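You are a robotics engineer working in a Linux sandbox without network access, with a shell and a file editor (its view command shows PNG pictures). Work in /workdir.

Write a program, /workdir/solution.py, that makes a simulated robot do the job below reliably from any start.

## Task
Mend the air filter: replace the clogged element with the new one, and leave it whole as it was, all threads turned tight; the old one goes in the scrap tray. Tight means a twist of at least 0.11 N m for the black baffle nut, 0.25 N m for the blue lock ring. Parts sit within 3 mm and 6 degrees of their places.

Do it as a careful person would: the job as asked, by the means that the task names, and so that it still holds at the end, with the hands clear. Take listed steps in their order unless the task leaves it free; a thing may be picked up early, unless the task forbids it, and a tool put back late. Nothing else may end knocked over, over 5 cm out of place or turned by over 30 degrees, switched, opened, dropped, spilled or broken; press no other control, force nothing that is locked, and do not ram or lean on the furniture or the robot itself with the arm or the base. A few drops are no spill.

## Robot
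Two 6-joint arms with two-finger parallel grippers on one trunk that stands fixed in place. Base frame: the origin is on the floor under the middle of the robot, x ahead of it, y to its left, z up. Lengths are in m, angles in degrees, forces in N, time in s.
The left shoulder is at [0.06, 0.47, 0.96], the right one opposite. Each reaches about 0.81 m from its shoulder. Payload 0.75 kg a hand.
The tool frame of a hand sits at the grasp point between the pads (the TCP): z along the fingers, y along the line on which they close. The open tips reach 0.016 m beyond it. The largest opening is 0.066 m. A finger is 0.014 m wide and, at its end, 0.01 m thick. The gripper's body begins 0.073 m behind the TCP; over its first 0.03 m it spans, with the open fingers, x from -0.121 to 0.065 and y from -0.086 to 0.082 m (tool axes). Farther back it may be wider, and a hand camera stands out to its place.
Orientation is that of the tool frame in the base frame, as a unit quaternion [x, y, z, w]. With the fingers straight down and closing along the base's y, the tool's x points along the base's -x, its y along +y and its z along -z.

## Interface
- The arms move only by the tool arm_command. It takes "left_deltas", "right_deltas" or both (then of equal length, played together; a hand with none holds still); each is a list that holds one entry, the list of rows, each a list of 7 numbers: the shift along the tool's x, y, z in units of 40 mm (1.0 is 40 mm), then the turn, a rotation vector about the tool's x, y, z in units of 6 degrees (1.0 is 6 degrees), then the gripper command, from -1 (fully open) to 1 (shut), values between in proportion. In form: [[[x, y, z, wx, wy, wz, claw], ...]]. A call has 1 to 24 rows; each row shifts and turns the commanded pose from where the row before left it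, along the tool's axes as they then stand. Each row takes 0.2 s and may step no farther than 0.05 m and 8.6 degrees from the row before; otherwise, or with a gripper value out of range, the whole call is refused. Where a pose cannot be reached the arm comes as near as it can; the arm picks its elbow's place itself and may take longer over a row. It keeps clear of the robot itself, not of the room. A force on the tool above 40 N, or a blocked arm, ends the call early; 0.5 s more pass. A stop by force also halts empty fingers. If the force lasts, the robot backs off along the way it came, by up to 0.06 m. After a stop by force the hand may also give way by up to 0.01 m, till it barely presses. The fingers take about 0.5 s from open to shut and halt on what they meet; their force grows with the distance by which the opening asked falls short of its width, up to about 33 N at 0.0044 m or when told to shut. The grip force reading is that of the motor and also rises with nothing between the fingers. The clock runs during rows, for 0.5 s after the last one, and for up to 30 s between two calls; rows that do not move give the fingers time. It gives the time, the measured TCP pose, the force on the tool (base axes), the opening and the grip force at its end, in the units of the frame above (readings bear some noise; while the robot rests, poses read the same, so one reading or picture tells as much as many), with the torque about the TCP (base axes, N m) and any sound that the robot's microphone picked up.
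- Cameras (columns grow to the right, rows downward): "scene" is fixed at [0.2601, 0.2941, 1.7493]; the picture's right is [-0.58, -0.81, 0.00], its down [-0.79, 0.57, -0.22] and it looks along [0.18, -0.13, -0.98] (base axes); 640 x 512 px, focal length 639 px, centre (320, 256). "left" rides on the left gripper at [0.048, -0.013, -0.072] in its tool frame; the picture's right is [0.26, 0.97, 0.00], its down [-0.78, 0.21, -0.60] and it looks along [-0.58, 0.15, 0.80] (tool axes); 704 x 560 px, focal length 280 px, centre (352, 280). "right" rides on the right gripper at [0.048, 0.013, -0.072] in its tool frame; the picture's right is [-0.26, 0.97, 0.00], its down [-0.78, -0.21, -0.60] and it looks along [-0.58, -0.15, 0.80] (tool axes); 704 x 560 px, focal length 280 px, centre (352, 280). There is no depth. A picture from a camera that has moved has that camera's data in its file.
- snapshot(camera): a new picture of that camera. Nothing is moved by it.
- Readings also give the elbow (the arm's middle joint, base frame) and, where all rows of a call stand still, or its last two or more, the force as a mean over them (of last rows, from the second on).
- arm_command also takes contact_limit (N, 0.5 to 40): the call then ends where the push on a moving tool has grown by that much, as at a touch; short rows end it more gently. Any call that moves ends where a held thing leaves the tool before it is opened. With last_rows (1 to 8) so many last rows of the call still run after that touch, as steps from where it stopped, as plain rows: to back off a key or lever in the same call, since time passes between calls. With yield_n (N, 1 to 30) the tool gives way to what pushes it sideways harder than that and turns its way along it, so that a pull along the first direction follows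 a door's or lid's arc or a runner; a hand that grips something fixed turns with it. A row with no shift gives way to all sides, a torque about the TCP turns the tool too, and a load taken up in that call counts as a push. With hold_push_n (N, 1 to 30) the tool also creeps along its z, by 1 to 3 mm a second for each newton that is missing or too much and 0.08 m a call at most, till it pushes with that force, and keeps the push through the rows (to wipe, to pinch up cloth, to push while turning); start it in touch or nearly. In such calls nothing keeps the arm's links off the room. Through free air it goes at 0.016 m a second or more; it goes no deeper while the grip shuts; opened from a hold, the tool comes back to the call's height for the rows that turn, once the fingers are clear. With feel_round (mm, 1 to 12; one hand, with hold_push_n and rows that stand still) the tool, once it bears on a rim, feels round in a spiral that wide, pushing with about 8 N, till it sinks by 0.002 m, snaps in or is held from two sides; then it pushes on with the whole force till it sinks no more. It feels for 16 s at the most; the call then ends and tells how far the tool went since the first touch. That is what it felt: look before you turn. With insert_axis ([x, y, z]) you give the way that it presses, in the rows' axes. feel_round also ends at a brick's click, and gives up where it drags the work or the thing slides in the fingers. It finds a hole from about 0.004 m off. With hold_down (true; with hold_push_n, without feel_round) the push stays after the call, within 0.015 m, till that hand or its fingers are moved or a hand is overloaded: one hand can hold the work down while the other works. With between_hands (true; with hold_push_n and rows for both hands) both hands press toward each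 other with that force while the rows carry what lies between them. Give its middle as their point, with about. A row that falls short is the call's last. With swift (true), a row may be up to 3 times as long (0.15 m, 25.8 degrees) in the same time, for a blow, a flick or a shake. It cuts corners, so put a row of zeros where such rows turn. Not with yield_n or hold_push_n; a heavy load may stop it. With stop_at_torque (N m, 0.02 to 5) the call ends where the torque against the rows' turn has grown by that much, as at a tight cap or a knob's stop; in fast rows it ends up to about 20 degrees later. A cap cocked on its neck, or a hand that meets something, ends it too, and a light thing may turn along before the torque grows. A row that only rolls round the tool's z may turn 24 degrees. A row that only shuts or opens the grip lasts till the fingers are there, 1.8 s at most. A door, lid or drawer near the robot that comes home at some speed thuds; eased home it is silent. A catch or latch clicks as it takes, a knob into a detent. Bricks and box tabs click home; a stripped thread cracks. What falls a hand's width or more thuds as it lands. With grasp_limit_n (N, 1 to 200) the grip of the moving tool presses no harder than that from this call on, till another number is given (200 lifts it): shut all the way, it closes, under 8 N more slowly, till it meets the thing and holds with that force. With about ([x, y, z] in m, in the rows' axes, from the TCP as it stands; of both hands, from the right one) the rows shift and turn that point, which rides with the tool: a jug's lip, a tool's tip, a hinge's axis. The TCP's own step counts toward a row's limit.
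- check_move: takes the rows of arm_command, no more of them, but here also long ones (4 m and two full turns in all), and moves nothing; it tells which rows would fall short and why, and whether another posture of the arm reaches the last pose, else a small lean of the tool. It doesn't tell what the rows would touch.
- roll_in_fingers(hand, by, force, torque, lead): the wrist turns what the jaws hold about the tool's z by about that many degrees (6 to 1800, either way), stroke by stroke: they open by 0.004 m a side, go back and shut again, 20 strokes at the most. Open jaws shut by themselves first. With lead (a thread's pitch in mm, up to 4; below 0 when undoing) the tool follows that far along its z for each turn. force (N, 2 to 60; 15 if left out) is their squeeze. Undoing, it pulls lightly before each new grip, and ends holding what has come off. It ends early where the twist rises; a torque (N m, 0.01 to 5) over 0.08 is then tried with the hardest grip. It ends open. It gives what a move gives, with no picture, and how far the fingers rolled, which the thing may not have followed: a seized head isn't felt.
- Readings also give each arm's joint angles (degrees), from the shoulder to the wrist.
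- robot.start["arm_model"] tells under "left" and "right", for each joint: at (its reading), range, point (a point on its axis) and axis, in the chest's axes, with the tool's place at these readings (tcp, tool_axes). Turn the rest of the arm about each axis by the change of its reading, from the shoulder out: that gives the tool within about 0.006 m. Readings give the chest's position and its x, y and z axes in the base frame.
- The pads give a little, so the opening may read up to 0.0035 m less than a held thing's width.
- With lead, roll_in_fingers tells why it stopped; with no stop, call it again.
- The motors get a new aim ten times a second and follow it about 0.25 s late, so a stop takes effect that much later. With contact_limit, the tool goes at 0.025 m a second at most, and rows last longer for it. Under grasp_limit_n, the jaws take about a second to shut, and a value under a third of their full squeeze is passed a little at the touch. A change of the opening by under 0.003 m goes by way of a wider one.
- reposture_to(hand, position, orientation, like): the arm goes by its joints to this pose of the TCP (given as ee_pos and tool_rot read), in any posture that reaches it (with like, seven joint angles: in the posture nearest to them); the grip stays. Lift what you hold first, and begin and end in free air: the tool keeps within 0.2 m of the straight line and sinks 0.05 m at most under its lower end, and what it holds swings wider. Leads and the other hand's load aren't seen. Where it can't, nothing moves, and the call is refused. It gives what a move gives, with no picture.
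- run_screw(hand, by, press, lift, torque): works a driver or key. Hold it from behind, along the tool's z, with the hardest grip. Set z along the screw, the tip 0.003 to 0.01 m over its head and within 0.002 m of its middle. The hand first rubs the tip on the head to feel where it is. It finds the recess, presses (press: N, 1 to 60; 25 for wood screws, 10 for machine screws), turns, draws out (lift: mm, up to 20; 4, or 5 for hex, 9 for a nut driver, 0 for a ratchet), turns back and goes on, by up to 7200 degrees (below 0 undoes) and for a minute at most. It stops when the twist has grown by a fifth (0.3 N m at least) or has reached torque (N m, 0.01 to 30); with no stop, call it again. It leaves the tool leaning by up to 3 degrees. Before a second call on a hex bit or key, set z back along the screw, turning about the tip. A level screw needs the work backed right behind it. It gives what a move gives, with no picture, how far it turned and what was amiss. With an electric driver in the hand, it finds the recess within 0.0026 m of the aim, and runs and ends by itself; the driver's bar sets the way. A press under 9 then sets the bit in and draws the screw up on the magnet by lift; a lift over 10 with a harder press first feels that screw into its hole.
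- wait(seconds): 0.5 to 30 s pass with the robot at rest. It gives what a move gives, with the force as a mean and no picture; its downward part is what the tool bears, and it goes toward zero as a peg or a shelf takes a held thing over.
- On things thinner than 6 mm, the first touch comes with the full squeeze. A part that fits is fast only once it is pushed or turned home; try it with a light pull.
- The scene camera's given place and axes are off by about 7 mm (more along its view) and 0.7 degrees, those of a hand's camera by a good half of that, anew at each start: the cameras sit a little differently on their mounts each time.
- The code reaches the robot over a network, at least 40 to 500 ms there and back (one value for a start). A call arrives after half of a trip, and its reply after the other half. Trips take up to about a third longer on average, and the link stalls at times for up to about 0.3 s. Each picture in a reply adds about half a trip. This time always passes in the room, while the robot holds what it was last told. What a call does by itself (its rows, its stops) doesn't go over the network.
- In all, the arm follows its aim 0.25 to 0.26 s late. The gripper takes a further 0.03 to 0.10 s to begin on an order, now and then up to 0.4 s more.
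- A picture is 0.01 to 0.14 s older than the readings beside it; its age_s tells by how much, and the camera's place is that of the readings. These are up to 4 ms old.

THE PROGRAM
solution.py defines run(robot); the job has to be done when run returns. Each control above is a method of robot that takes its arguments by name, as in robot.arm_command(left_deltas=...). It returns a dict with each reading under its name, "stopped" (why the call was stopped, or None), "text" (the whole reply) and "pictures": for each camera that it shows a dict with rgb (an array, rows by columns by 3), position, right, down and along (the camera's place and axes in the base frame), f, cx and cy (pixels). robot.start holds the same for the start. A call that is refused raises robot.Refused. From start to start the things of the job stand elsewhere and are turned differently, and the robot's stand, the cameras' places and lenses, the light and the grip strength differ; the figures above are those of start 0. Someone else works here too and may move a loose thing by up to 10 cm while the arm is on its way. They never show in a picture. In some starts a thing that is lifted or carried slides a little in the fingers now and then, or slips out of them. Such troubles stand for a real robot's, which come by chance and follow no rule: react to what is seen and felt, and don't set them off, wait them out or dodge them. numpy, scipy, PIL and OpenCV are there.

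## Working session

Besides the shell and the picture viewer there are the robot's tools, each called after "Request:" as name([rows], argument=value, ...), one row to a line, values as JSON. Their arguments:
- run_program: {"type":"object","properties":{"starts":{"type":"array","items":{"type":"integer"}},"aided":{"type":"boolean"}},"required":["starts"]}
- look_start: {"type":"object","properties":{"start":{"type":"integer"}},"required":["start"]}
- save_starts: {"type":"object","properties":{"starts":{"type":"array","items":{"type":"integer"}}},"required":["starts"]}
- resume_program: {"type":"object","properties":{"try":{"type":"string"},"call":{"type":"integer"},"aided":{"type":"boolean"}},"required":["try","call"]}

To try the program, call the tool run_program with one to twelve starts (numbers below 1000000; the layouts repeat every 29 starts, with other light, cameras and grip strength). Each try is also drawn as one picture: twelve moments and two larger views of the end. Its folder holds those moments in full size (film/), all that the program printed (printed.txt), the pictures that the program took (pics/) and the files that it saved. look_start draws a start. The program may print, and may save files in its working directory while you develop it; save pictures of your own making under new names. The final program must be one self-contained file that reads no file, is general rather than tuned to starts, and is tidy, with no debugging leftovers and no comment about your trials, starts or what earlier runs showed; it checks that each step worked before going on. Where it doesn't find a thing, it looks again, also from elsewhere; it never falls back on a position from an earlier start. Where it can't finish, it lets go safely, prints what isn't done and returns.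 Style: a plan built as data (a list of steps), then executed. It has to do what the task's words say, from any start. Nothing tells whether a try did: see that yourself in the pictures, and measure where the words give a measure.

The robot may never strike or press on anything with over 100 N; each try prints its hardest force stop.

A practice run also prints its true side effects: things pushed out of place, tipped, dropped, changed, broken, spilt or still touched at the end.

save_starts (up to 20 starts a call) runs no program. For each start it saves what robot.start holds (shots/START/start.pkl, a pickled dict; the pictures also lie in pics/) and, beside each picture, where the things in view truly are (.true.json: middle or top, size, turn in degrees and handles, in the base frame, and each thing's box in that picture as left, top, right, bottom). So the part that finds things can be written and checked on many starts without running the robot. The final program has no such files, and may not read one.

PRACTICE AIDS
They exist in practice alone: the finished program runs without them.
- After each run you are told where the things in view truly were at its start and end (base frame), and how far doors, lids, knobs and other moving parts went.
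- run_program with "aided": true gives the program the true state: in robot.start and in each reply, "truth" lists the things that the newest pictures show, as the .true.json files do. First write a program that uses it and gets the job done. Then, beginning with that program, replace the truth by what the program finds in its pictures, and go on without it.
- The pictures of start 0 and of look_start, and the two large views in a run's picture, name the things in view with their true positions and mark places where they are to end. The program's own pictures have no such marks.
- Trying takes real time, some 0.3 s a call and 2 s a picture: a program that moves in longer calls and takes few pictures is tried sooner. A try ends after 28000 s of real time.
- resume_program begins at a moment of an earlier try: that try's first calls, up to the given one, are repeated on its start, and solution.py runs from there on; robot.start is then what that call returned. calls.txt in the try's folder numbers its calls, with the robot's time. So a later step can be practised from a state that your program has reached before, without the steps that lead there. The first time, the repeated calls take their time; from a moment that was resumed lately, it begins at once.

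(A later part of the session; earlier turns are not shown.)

View /tmp/665.png

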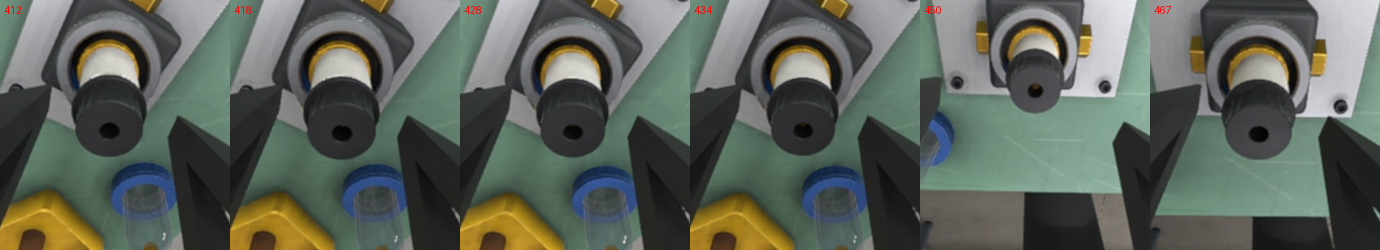

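Request:
run_program(starts=[670,671,672,673,674,675,676,677,678,680,682,683])

```text
start 670: the program ran to its end; ended at 913 s after 462 calls; force stops 0; side effects: none; picture: runs/061_start670/film.png
truly, at the start (base frame, m): yellow swirl ring middle [0.465, 0.13, 0.796], turned -90.0 degrees; new element middle [0.353, -0.074, 0.755], turned -121.0 degrees; clear filter bowl middle [0.465, 0.13, 0.831], turned -90.0 degrees; black baffle nut middle [0.465, 0.13, 0.836], turned -90.0 degrees; blue lock ring middle [0.465, 0.13, 0.797], turned -90.0 degrees; clogged element middle [0.465, 0.13, 0.814], turned -90.0 degrees; filter scrap top [0.371, 0.384, 0.744], turned -84.0 degrees; scrap tray middle [0.371, 0.384, 0.754], turned -84.0 degrees
truly, at the end (base frame, m): new element middle [0.465, 0.13, 0.814], turned -130.0 degrees; clear filter bowl middle [0.465, 0.131, 0.831], turned -90.0 degrees; black baffle nut middle [0.465, 0.13, 0.836], turned -35.0 degrees; blue lock ring middle [0.465, 0.13, 0.797], turned 125.0 degrees; clogged element middle [0.371, 0.382, 0.759], turned -60.0 degrees; filter scrap top [0.371, 0.384, 0.744], turned -84.0 degrees; green abrasive flap middle [0.431, -0.444, 0.766], turned 0.0 degrees; scrap tray middle [0.371, 0.384, 0.754], turned -84.0 degrees; blue abrasive flap middle [0.431, -0.49, 0.766], turned 0.0 degrees; blue abrasive flap middle [0.495, -0.444, 0.766], turned 0.0 degrees; red abrasive flap middle [0.431, -0.536, 0.766], turned 0.0 degrees; red abrasive flap middle [0.495, -0.49, 0.766], turned 0.0 degrees; green abrasive flap middle [0.495, -0.536, 0.766], turned 0.0 degrees; cream flap holder middle [0.495, -0.49, 0.747], turned -90.0 degrees; red abrasive flap middle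 [0.559, -0.444, 0.766], turned 0.0 degrees; blue abrasive flap middle [0.559, -0.49, 0.766], turned 0.0 degrees
The filter is mended and the clogged element is in the scrap tray.

start 671: the program ran to its end; ended at 898 s after 466 calls; force stops 0; side effects: none; picture: runs/061_start671/film.png
truly, at the start (base frame, m): yellow swirl ring middle [0.415, 0.08, 0.796], turned -90.0 degrees; new element middle [0.466, -0.185, 0.755], turned -86.0 degrees; clear filter bowl middle [0.415, 0.08, 0.831], turned -90.0 degrees; black baffle nut middle [0.415, 0.08, 0.836], turned -90.0 degrees; blue lock ring middle [0.415, 0.08, 0.797], turned -90.0 degrees; clogged element middle [0.415, 0.08, 0.814], turned -90.0 degrees; filter scrap top [0.531, 0.337, 0.744], turned -91.0 degrees
truly, at the end (base frame, m): new element middle [0.415, 0.08, 0.814], turned -86.0 degrees; clear filter bowl middle [0.414, 0.08, 0.831], turned -91.0 degrees; black baffle nut middle [0.415, 0.08, 0.836], turned 13.0 degrees; blue lock ring middle [0.415, 0.08, 0.797], turned 120.0 degrees; clogged element middle [0.53, 0.334, 0.759], turned -59.0 degrees; filter scrap top [0.531, 0.337, 0.744], turned -91.0 degrees; green abrasive flap middle [0.381, -0.494, 0.766], turned 0.0 degrees; blue abrasive flap middle [0.445, -0.494, 0.766], turned 0.0 degrees; blue abrasive flap middle [0.381, -0.54, 0.766], turned 0.0 degrees; red abrasive flap middle [0.445, -0.54, 0.766], turned 0.0 degrees; red abrasive flap middle [0.509, -0.494, 0.766], turned 0.0 degrees; red abrasive flap middle [0.381, -0.586, 0.766], turned 0.0 degrees; cream flap holder middle [0.445, -0.54, 0.747], turned -90.0 degrees; green abrasive flap middle [0.445, -0.586, 0.766], turned 0.0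 degrees; blue abrasive flap middle [0.509, -0.54, 0.766], turned 0.0 degrees; scrap tray middle [0.531, 0.337, 0.754], turned -91.0 degrees
The filter is mended and the clogged element is in the scrap tray.

start 672: the program ran to its end; ended at 810 s after 452 calls; force stops 0; side effects: none; picture: runs/061_start672/film.png
truly, at the start (base frame, m): yellow swirl ring middle [0.415, 0.08, 0.796], turned -90.0 degrees; new element middle [0.309, -0.058, 0.755], turned 124.0 degrees; clear filter bowl middle [0.415, 0.08, 0.831], turned -90.0 degrees; black baffle nut middle [0.415, 0.08, 0.836], turned -90.0 degrees; blue lock ring middle [0.415, 0.08, 0.797], turned -90.0 degrees; clogged element middle [0.415, 0.08, 0.814], turned -90.0 degrees; filter scrap top [0.378, 0.232, 0.744], turned -83.0 degrees; leaflet middle [0.65, -0.002, 0.873], turned -80.0 degrees; scrap tray middle [0.378, 0.232, 0.754], turned -83.0 degrees
truly, at the end (base frame, m): yellow swirl ring middle [0.415, 0.08, 0.796], turned -90.0 degrees; new element middle [0.415, 0.08, 0.814], turned 123.0 degrees; clear filter bowl middle [0.416, 0.08, 0.831], turned -91.0 degrees; black baffle nut middle [0.415, 0.08, 0.836], turned 60.0 degrees; blue lock ring middle [0.415, 0.08, 0.797], turned 140.0 degrees; clogged element middle [0.38, 0.232, 0.759], turned -60.0 degrees; filter scrap top [0.379, 0.232, 0.744], turned -83.0 degrees; green abrasive flap middle [0.381, -0.494, 0.766], turned 0.0 degrees; blue abrasive flap middle [0.445, -0.494, 0.766], turned 0.0 degrees; blue abrasive flap middle [0.381, -0.54, 0.766], turned 0.0 degrees; red abrasive flap middle [0.445, -0.54, 0.766], turned 0.0 degrees; red abrasive flap middle [0.509, -0.494, 0.766],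 turned 0.0 degrees; red abrasive flap middle [0.381, -0.586, 0.766], turned 0.0 degrees; cream flap holder middle [0.445, -0.54, 0.747], turned -90.0 degrees; scrap tray middle [0.379, 0.232, 0.754], turned -83.0 degrees; green abrasive flap middle [0.445, -0.586, 0.766], turned 0.0 degrees
The filter is mended and the clogged element is in the scrap tray.

start 673: the program ran to its end; ended at 819 s after 473 calls; force stops 0; side effects: none; picture: runs/061_start673/film.png
truly, at the start (base frame, m): yellow swirl ring middle [0.415, 0.08, 0.796], turned -90.0 degrees; new element middle [0.332, -0.055, 0.755], turned 161.0 degrees; clear filter bowl middle [0.415, 0.08, 0.831], turned -90.0 degrees; black baffle nut middle [0.415, 0.08, 0.836], turned -90.0 degrees; blue lock ring middle [0.415, 0.08, 0.797], turned -90.0 degrees; clogged element middle [0.415, 0.08, 0.814], turned -90.0 degrees; filter scrap top [0.466, 0.288, 0.744], turned -84.0 degrees; scrap tray middle [0.466, 0.288, 0.754], turned -84.0 degrees
truly, at the end (base frame, m): new element middle [0.415, 0.08, 0.814], turned 162.0 degrees; clear filter bowl middle [0.415, 0.08, 0.831], turned -97.0 degrees; black baffle nut middle [0.415, 0.08, 0.836], turned 15.0 degrees; blue lock ring middle [0.415, 0.08, 0.797], turned 68.0 degrees; clogged element middle [0.469, 0.283, 0.759], turned -75.0 degrees; filter scrap top [0.467, 0.288, 0.744], turned -84.0 degrees; green abrasive flap middle [0.381, -0.494, 0.766], turned 0.0 degrees; blue abrasive flap middle [0.445, -0.494, 0.766], turned 0.0 degrees; blue abrasive flap middle [0.381, -0.54, 0.766], turned 0.0 degrees; red abrasive flap middle [0.445, -0.54, 0.766], turned 0.0 degrees; red abrasive flap middle [0.509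, -0.494, 0.766], turned 0.0 degrees; red abrasive flap middle [0.381, -0.586, 0.766], turned 0.0 degrees; cream flap holder middle [0.445, -0.54, 0.747], turned -90.0 degrees; scrap tray middle [0.467, 0.288, 0.754], turned -84.0 degrees; green abrasive flap middle [0.445, -0.586, 0.766], turned 0.0 degrees; blue abrasive flap middle [0.509, -0.54, 0.766], turned 0.0 degrees
Trying to set the bowl and its ring aside: the bowl slipped out of the fingers.
Trying to put the bowl and its ring back: the bowl slipped out of the fingers.
The filter is mended and the clogged element is in the scrap tray.

start 674: the program ran to its end; ended at 948 s after 468 calls; force stops 0; side effects: none; picture: runs/061_start674/film.png
truly, at the start (base frame, m): yellow swirl ring middle [0.365, 0.13, 0.796], turned -90.0 degrees; new element middle [0.417, -0.126, 0.755], turned 41.0 degrees; clear filter bowl middle [0.365, 0.13, 0.831], turned -90.0 degrees; black baffle nut middle [0.365, 0.13, 0.836], turned -90.0 degrees; blue lock ring middle [0.365, 0.13, 0.797], turned -90.0 degrees; clogged element middle [0.365, 0.13, 0.814], turned -90.0 degrees; filter scrap top [0.379, 0.403, 0.744], turned -88.0 degrees; scrap tray middle [0.379, 0.403, 0.754], turned -88.0 degrees; leaflet middle [0.71, 0.033, 0.873], turned -107.0 degrees
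truly, at the end (base frame, m): new element middle [0.365, 0.13, 0.814], turned 42.0 degrees; clear filter bowl middle [0.365, 0.13, 0.831], turned -91.0 degrees; black baffle nut middle [0.365, 0.13, 0.836], turned 23.0 degrees; blue lock ring middle [0.365, 0.13, 0.797], turned 154.0 degrees; clogged element middle [0.379, 0.401, 0.759], turned -59.0 degrees; filter scrap top [0.379, 0.403, 0.744], turned -88.0 degrees; green abrasive flap middle [0.331, -0.444, 0.766], turned 0.0 degrees; blue abrasive flap middle [0.395, -0.444, 0.766], turned 0.0 degrees; blue abrasive flap middle [0.331, -0.49, 0.766], turned 0.0 degrees; red abrasive flap middle [0.395, -0.49, 0.766], turned 0.0 degrees; scrap tray middle [0.379, 0.403, 0.754], turned -88.0 degrees; red abrasive flap middle [0.459, -0.444, 0.766], turned 0.0 degrees; red abrasive flap middle [0.331, -0.536, 0.766], turned 0.0 degrees; green abrasive flap middle [0.395, -0.536, 0.766], turned 0.0 degrees; blue abrasive flap middle [0.459, -0.49, 0.766], turned 0.0 degrees; cream flap holder middle [0.395, -0.49, 0.747], turned -90.0 degrees
The filter is mended and the clogged element is in the scrap tray.

start 675: the program ran to its end; ended at 908 s after 534 calls; force stops 0; side effects: none; picture: runs/061_start675/film.png
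truly, at the start (base frame, m): yellow swirl ring middle [0.415, 0.08, 0.796], turned -90.0 degrees; new element middle [0.354, -0.076, 0.755], turned -37.0 degrees; clear filter bowl middle [0.415, 0.08, 0.831], turned -90.0 degrees; black baffle nut middle [0.415, 0.08, 0.836], turned -90.0 degrees; blue lock ring middle [0.415, 0.08, 0.797], turned -90.0 degrees; clogged element middle [0.415, 0.08, 0.814], turned -90.0 degrees; filter scrap top [0.331, 0.371, 0.744], turned -89.0 degrees; leaflet middle [0.631, 0.037, 0.873], turned -72.0 degrees; scrap tray middle [0.331, 0.371, 0.754], turned -89.0 degrees
truly, at the end (base frame, m): new element middle [0.415, 0.079, 0.814], turned -56.0 degrees; clear filter bowl middle [0.414, 0.08, 0.831], turned -90.0 degrees; black baffle nut middle [0.415, 0.08, 0.836], turned 32.0 degrees; blue lock ring middle [0.415, 0.08, 0.797], turned 137.0 degrees; clogged element middle [0.332, 0.368, 0.759], turned -30.0 degrees; filter scrap top [0.331, 0.371, 0.744], turned -89.0 degrees; scrap tray middle [0.331, 0.371, 0.754], turned -89.0 degrees; green abrasive flap middle [0.381, -0.494, 0.766], turned 0.0 degrees; blue abrasive flap middle [0.445, -0.494, 0.766], turned 0.0 degrees; blue abrasive flap middle [0.381, -0.54, 0.766], turned 0.0 degrees; red abrasive flap middle [0.445, -0.54, 0.766], turned 0.0 degrees; red abrasive flap middle [0.509, -0.494, 0.766], turned 0.0 degrees; red abrasive flap middle [0.381, -0.586, 0.766], turned 0.0 degrees; cream flap holder middle [0.445, -0.54, 0.747], turned -90.0 degrees; green abrasive flap middle [0.445, -0.586, 0.766], turned 0.0 degrees; blue abrasive flap middle [0.509, -0.54, 0.766], turned 0.0 degrees
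The filter is mended and the clogged element is in the scrap tray.

start 676: the program ran to its end; ended at 844 s after 448 calls; force stops 0; side effects: none; picture: runs/061_start676/film.png
truly, at the start (base frame, m): yellow swirl ring middle [0.415, 0.13, 0.796], turned -90.0 degrees; new element middle [0.4, -0.127, 0.755], turned -93.0 degrees; clear filter bowl middle [0.415, 0.13, 0.831], turned -90.0 degrees; black baffle nut middle [0.415, 0.13, 0.836], turned -90.0 degrees; blue lock ring middle [0.415, 0.13, 0.797], turned -90.0 degrees; clogged element middle [0.415, 0.13, 0.814], turned -90.0 degrees; filter scrap top [0.344, 0.374, 0.744], turned -78.0 degrees; scrap tray middle [0.344, 0.374, 0.754], turned -78.0 degrees; leaflet middle [0.682, 0.245, 0.873], turned -111.0 degrees
truly, at the end (base frame, m): new element middle [0.415, 0.13, 0.814], turned -92.0 degrees; clear filter bowl middle [0.415, 0.131, 0.831], turned -91.0 degrees; black baffle nut middle [0.415, 0.13, 0.836], turned 31.0 degrees; blue lock ring middle [0.415, 0.13, 0.797], turned 139.0 degrees; clogged element middle [0.345, 0.374, 0.759], turned -59.0 degrees; filter scrap top [0.344, 0.373, 0.744], turned -78.0 degrees; green abrasive flap middle [0.381, -0.444, 0.766], turned 0.0 degrees; blue abrasive flap middle [0.381, -0.49, 0.766], turned 0.0 degrees; blue abrasive flap middle [0.445, -0.444, 0.766], turned 0.0 degrees; scrap tray middle [0.344, 0.373, 0.754], turned -78.0 degrees; red abrasive flap middle [0.445, -0.49, 0.766], turned 0.0 degrees; red abrasive flap middle [0.381, -0.536, 0.766], turned 0.0 degrees; green abrasive flap middle [0.445, -0.536, 0.766], turned 0.0 degrees; cream flap holder middle [0.445, -0.49, 0.747], turned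 -90.0 degrees; red abrasive flap middle [0.509, -0.444, 0.766], turned 0.0 degrees; blue abrasive flap middle [0.509, -0.49, 0.766], turned 0.0 degrees
The filter is mended and the clogged element is in the scrap tray.

start 677: the program ran to its end; ended at 791 s after 457 calls; force stops 0; side effects: none; picture: runs/061_start677/film.png
truly, at the start (base frame, m): yellow swirl ring middle [0.315, 0.08, 0.796], turned -90.0 degrees; new element middle [0.377, 0.183, 0.755], turned -170.0 degrees; clear filter bowl middle [0.315, 0.08, 0.831], turned -90.0 degrees; black baffle nut middle [0.315, 0.08, 0.836], turned -90.0 degrees; blue lock ring middle [0.315, 0.08, 0.797], turned -90.0 degrees; clogged element middle [0.315, 0.08, 0.814], turned -90.0 degrees; filter scrap top [0.397, 0.345, 0.744], turned -78.0 degrees; scrap tray middle [0.397, 0.345, 0.754], turned -78.0 degrees; leaflet middle [0.657, 0.056, 0.873], turned -84.0 degrees
truly, at the end (base frame, m): yellow swirl ring middle [0.315, 0.08, 0.796], turned -89.0 degrees; new element middle [0.315, 0.08, 0.814], turned -169.0 degrees; clear filter bowl middle [0.316, 0.08, 0.831], turned -88.0 degrees; black baffle nut middle [0.315, 0.08, 0.836], turned 38.0 degrees; blue lock ring middle [0.315, 0.08, 0.797], turned 143.0 degrees; clogged element middle [0.4, 0.344, 0.759], turned -44.0 degrees; filter scrap top [0.397, 0.345, 0.744], turned -78.0 degrees; blue abrasive flap middle [0.345, -0.494, 0.766], turned 0.0 degrees; red abrasive flap middle [0.409, -0.494, 0.766], turned 0.0 degrees; green abrasive flap middle [0.281, -0.494, 0.766], turned 0.0 degrees; scrap tray middle [0.397, 0.345, 0.754], turned -78.0 degrees; red abrasive flap middle [0.345, -0.54, 0.766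], turned 0.0 degrees; blue abrasive flap middle [0.409, -0.54, 0.766], turned 0.0 degrees; blue abrasive flap middle [0.281, -0.54, 0.766], turned 0.0 degrees; cream flap holder middle [0.345, -0.54, 0.747], turned -90.0 degrees; green abrasive flap middle [0.345, -0.586, 0.766], turned 0.0 degrees
The filter is mended and the clogged element is in the scrap tray.

start 678: the program ran to its end; ended at 797 s after 471 calls; force stops 0; side effects: none; picture: runs/061_start678/film.png
truly, at the start (base frame, m): yellow swirl ring middle [0.415, 0.18, 0.796], turned -90.0 degrees; new element middle [0.403, -0.086, 0.755], turned -47.0 degrees; clear filter bowl middle [0.415, 0.18, 0.831], turned -90.0 degrees; black baffle nut middle [0.415, 0.18, 0.836], turned -90.0 degrees; blue lock ring middle [0.415, 0.18, 0.797], turned -90.0 degrees; clogged element middle [0.415, 0.18, 0.814], turned -90.0 degrees; filter scrap top [0.481, 0.361, 0.744], turned -90.0 degrees; scrap tray middle [0.481, 0.361, 0.754], turned -90.0 degrees; leaflet middle [0.744, 0.094, 0.873], turned -107.0 degrees
truly, at the end (base frame, m): new element middle [0.416, 0.18, 0.814], turned -42.0 degrees; clear filter bowl middle [0.415, 0.18, 0.831], turned -90.0 degrees; black baffle nut middle [0.415, 0.18, 0.836], turned 61.0 degrees; blue lock ring middle [0.415, 0.18, 0.797], turned 82.0 degrees; clogged element middle [0.484, 0.361, 0.759], turned -60.0 degrees; filter scrap top [0.481, 0.361, 0.744], turned -90.0 degrees; green abrasive flap middle [0.381, -0.394, 0.766], turned 0.0 degrees; blue abrasive flap middle [0.381, -0.44, 0.766], turned 0.0 degrees; red abrasive flap middle [0.381, -0.486, 0.766], turned 0.0 degrees; blue abrasive flap middle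 [0.445, -0.394, 0.766], turned 0.0 degrees; red abrasive flap middle [0.445, -0.44, 0.766], turned 0.0 degrees; green abrasive flap middle [0.445, -0.486, 0.766], turned 0.0 degrees; cream flap holder middle [0.445, -0.44, 0.747], turned -90.0 degrees; red abrasive flap middle [0.509, -0.394, 0.766], turned 0.0 degrees; blue abrasive flap middle [0.509, -0.44, 0.766], turned 0.0 degrees; scrap tray middle [0.481, 0.361, 0.754], turned -90.0 degrees
The filter is mended and the clogged element is in the scrap tray.

start 680: the program ran to its end; ended at 818 s after 476 calls; force stops 0; side effects: none; picture: runs/061_start680/film.png
truly, at the start (base frame, m): yellow swirl ring middle [0.365, 0.08, 0.796], turned -90.0 degrees; new element middle [0.292, -0.081, 0.755], turned -171.0 degrees; clear filter bowl middle [0.365, 0.08, 0.831], turned -90.0 degrees; black baffle nut middle [0.365, 0.08, 0.836], turned -90.0 degrees; blue lock ring middle [0.365, 0.08, 0.797], turned -90.0 degrees; clogged element middle [0.365, 0.08, 0.814], turned -90.0 degrees; filter scrap top [0.38, 0.316, 0.744], turned -121.0 degrees; scrap tray middle [0.38, 0.316, 0.754], turned -121.0 degrees
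truly, at the end (base frame, m): clear filter bowl middle [0.365, 0.08, 0.831], turned -92.0 degrees; black baffle nut middle [0.365, 0.08, 0.836], turned 84.0 degrees; blue lock ring middle [0.365, 0.08, 0.797], turned 135.0 degrees; clogged element middle [0.38, 0.316, 0.759], turned -75.0 degrees; filter scrap top [0.38, 0.316, 0.744], turned -121.0 degrees; green abrasive flap middle [0.331, -0.494, 0.766], turned 0.0 degrees; blue abrasive flap middle [0.395, -0.494, 0.766], turned 0.0 degrees; scrap tray middle [0.38, 0.316, 0.754], turned -121.0 degrees; red abrasive flap middle [0.459, -0.494, 0.766], turned 0.0 degrees; blue abrasive flap middle [0.331, -0.54, 0.766], turned 0.0 degrees; red abrasive flap middle [0.395, -0.54, 0.766], turned 0.0 degrees; blue abrasive flap middle [0.459, -0.54, 0.766], turned 0.0 degrees; cream flap holder middle [0.395, -0.54, 0.747], turned -90.0 degrees; red abrasive flap middle [0.331, -0.586, 0.766], turned 0.0 degrees; green abrasive flap middle [0.395, -0.586, 0.766], turned 0.0 degrees; green abrasive flap middle [0.459, -0.586, 0.766], turned 0.0 degrees
The filter is mended and the clogged element is in the scrap tray.

start 682: the program ran to its end; ended at 902 s after 457 calls; force stops 0; side effects: none; picture: runs/061_start682/film.png
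truly, at the start (base frame, m): yellow swirl ring middle [0.415, 0.08, 0.796], turned -90.0 degrees; new element middle [0.453, 0.252, 0.755], turned 78.0 degrees; clear filter bowl middle [0.415, 0.08, 0.831], turned -90.0 degrees; black baffle nut middle [0.415, 0.08, 0.836], turned -90.0 degrees; blue lock ring middle [0.415, 0.08, 0.797], turned -90.0 degrees; clogged element middle [0.415, 0.08, 0.814], turned -90.0 degrees; filter scrap top [0.345, 0.321, 0.744], turned -118.0 degrees; leaflet middle [0.647, 0.088, 0.873], turned -82.0 degrees; scrap tray middle [0.345, 0.321, 0.754], turned -118.0 degrees
truly, at the end (base frame, m): new element middle [0.415, 0.08, 0.814], turned 75.0 degrees; clear filter bowl middle [0.415, 0.08, 0.831], turned -91.0 degrees; black baffle nut middle [0.415, 0.08, 0.836], turned -12.0 degrees; blue lock ring middle [0.415, 0.08, 0.797], turned 123.0 degrees; clogged element middle [0.349, 0.32, 0.759], turned -74.0 degrees; filter scrap top [0.346, 0.32, 0.744], turned -118.0 degrees; green abrasive flap middle [0.381, -0.494, 0.766], turned 0.0 degrees; blue abrasive flap middle [0.445, -0.494, 0.766], turned 0.0 degrees; blue abrasive flap middle [0.381, -0.54, 0.766], turned 0.0 degrees; scrap tray middle [0.346, 0.32, 0.754], turned -118.0 degrees; red abrasive flap middle [0.445, -0.54, 0.766], turned 0.0 degrees; red abrasive flap middle [0.509, -0.494, 0.766], turned 0.0 degrees; red abrasive flap middle [0.381, -0.586, 0.766], turned 0.0 degrees; cream flap holder middle [0.445, -0.54, 0.747], turned -90.0 degrees; green abrasive flap middle [0.445, -0.586, 0.766], turned 0.0 degrees; blue abrasive flap middle [0.509, -0.54, 0.766], turned 0.0 degrees
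The filter is mended and the clogged element is in the scrap tray.

start 683: the program ran to its end; ended at 781 s after 415 calls; force stops 0; side effects: none; picture: runs/061_start683/film.png
truly, at the start (base frame, m): yellow swirl ring middle [0.415, 0.13, 0.796], turned -90.0 degrees; new element middle [0.294, -0.058, 0.755], turned -55.0 degrees; clear filter bowl middle [0.415, 0.13, 0.831], turned -90.0 degrees; black baffle nut middle [0.415, 0.13, 0.836], turned -90.0 degrees; blue lock ring middle [0.415, 0.13, 0.797], turned -90.0 degrees; clogged element middle [0.415, 0.13, 0.814], turned -90.0 degrees; filter scrap top [0.334, 0.284, 0.744], turned -69.0 degrees; scrap tray middle [0.334, 0.284, 0.754], turned -69.0 degrees; leaflet middle [0.678, 0.029, 0.873], turned -94.0 degrees
truly, at the end (base frame, m): new element middle [0.415, 0.13, 0.814], turned -47.0 degrees; clear filter bowl middle [0.415, 0.131, 0.831], turned -89.0 degrees; black baffle nut middle [0.415, 0.13, 0.836], turned 32.0 degrees; blue lock ring middle [0.415, 0.13, 0.797], turned 91.0 degrees; clogged element middle [0.337, 0.283, 0.759], turned -30.0 degrees; filter scrap top [0.334, 0.284, 0.744], turned -69.0 degrees; green abrasive flap middle [0.381, -0.444, 0.766], turned 0.0 degrees; blue abrasive flap middle [0.381, -0.49, 0.766], turned 0.0 degrees; blue abrasive flap middle [0.445, -0.444, 0.766], turned 0.0 degrees; red abrasive flap middle [0.381, -0.536, 0.766], turned 0.0 degrees; red abrasive flap middle [0.445, -0.49, 0.766], turned 0.0 degrees; green abrasive flap middle [0.445, -0.536, 0.766], turned 0.0 degrees; cream flap holder middle [0.445, -0.49, 0.747], turned -90.0 degrees; red abrasive flap middle [0.509, -0.444, 0.766],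 turned 0.0 degrees; scrap tray middle [0.334, 0.284, 0.754], turned -69.0 degrees; blue abrasive flap middle [0.509, -0.49, 0.766], turned 0.0 degrees
The filter is mended and the clogged element is in the scrap tray.
```

```bash
cd /workdir && md5sum solution.py dev/solution_060.py && wc -l solution.py && python3 -m py_compile solution.py && echo compiled; ls -d tries/06* 2>/dev/null | head -40; cat dev/ends.py | head -50
```

```text
d4c3f8928af81781f7899678c5489878  solution.py
d4c3f8928af81781f7899678c5489878  dev/solution_060.py
1504 solution.py
compiled
import sys, glob
from PIL import Image, ImageDraw
dirs=[d for a in sys.argv[1:] for d in sorted(glob.glob('runs/'+a))]
W=Image.new('RGB',(6*230,((len(dirs)+5)//6)*330))
for i,d in enumerate(dirs):
    p=sorted(glob.glob(d+'/pics/*.png'))[-3]
    im=Image.open(p).convert('RGB').crop((220,120,520,550)).resize((230,330)); ImageDraw.Draw(im).text((4,4),d.split('start')[1],fill='red')
    W.paste(im,((i%6)*230,(i//6)*330))
W.save('/tmp/ends.png')
```

```bash
cd /workdir && python3 dev/ends.py '061_*' && ls -la /tmp/ends.png
```

```text
-rw-r--r-- 1 agent agent 1135279 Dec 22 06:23 /tmp/ends.png
```

View /tmp/ends.png

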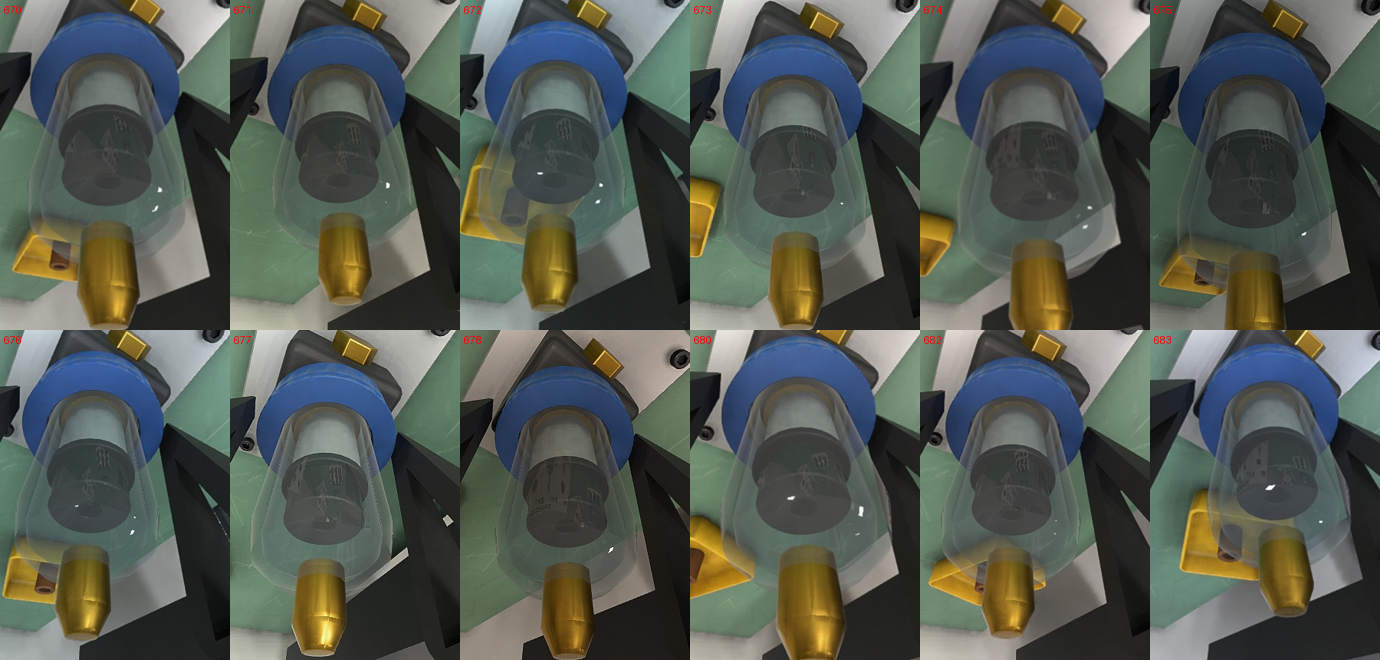

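```bash
cd /workdir && ls -d runs/06* && ls runs/061_*680* runs/061_*680*/film && cat runs/061_*680*/printed.txt | tail -40
```

```text
runs/060_start655
runs/060_start659
runs/060_start660
runs/060_start661
runs/060_start662
runs/060_start663
runs/060_start665
runs/060_start666
runs/060_start667
runs/060_start669
runs/060_start684
runs/060_start688
runs/061_start670
runs/061_start671
runs/061_start672
runs/061_start673
runs/061_start674
runs/061_start675
runs/061_start676
runs/061_start677
runs/061_start678
runs/061_start680
runs/061_start682
runs/061_start683
runs/061_start680:
calls.txt
film
film.png
pics
printed.txt
solution.py

runs/061_start680/film:
00_0s.png
01_41s.png
02_65s.png
03_102s.png
04_146s.png
05_207s.png
06_257s.png
07_358s.png
08_499s.png
09_648s.png
10_720s.png
11_818s.png
The filter is mended and the clogged element is in the scrap tray.
```

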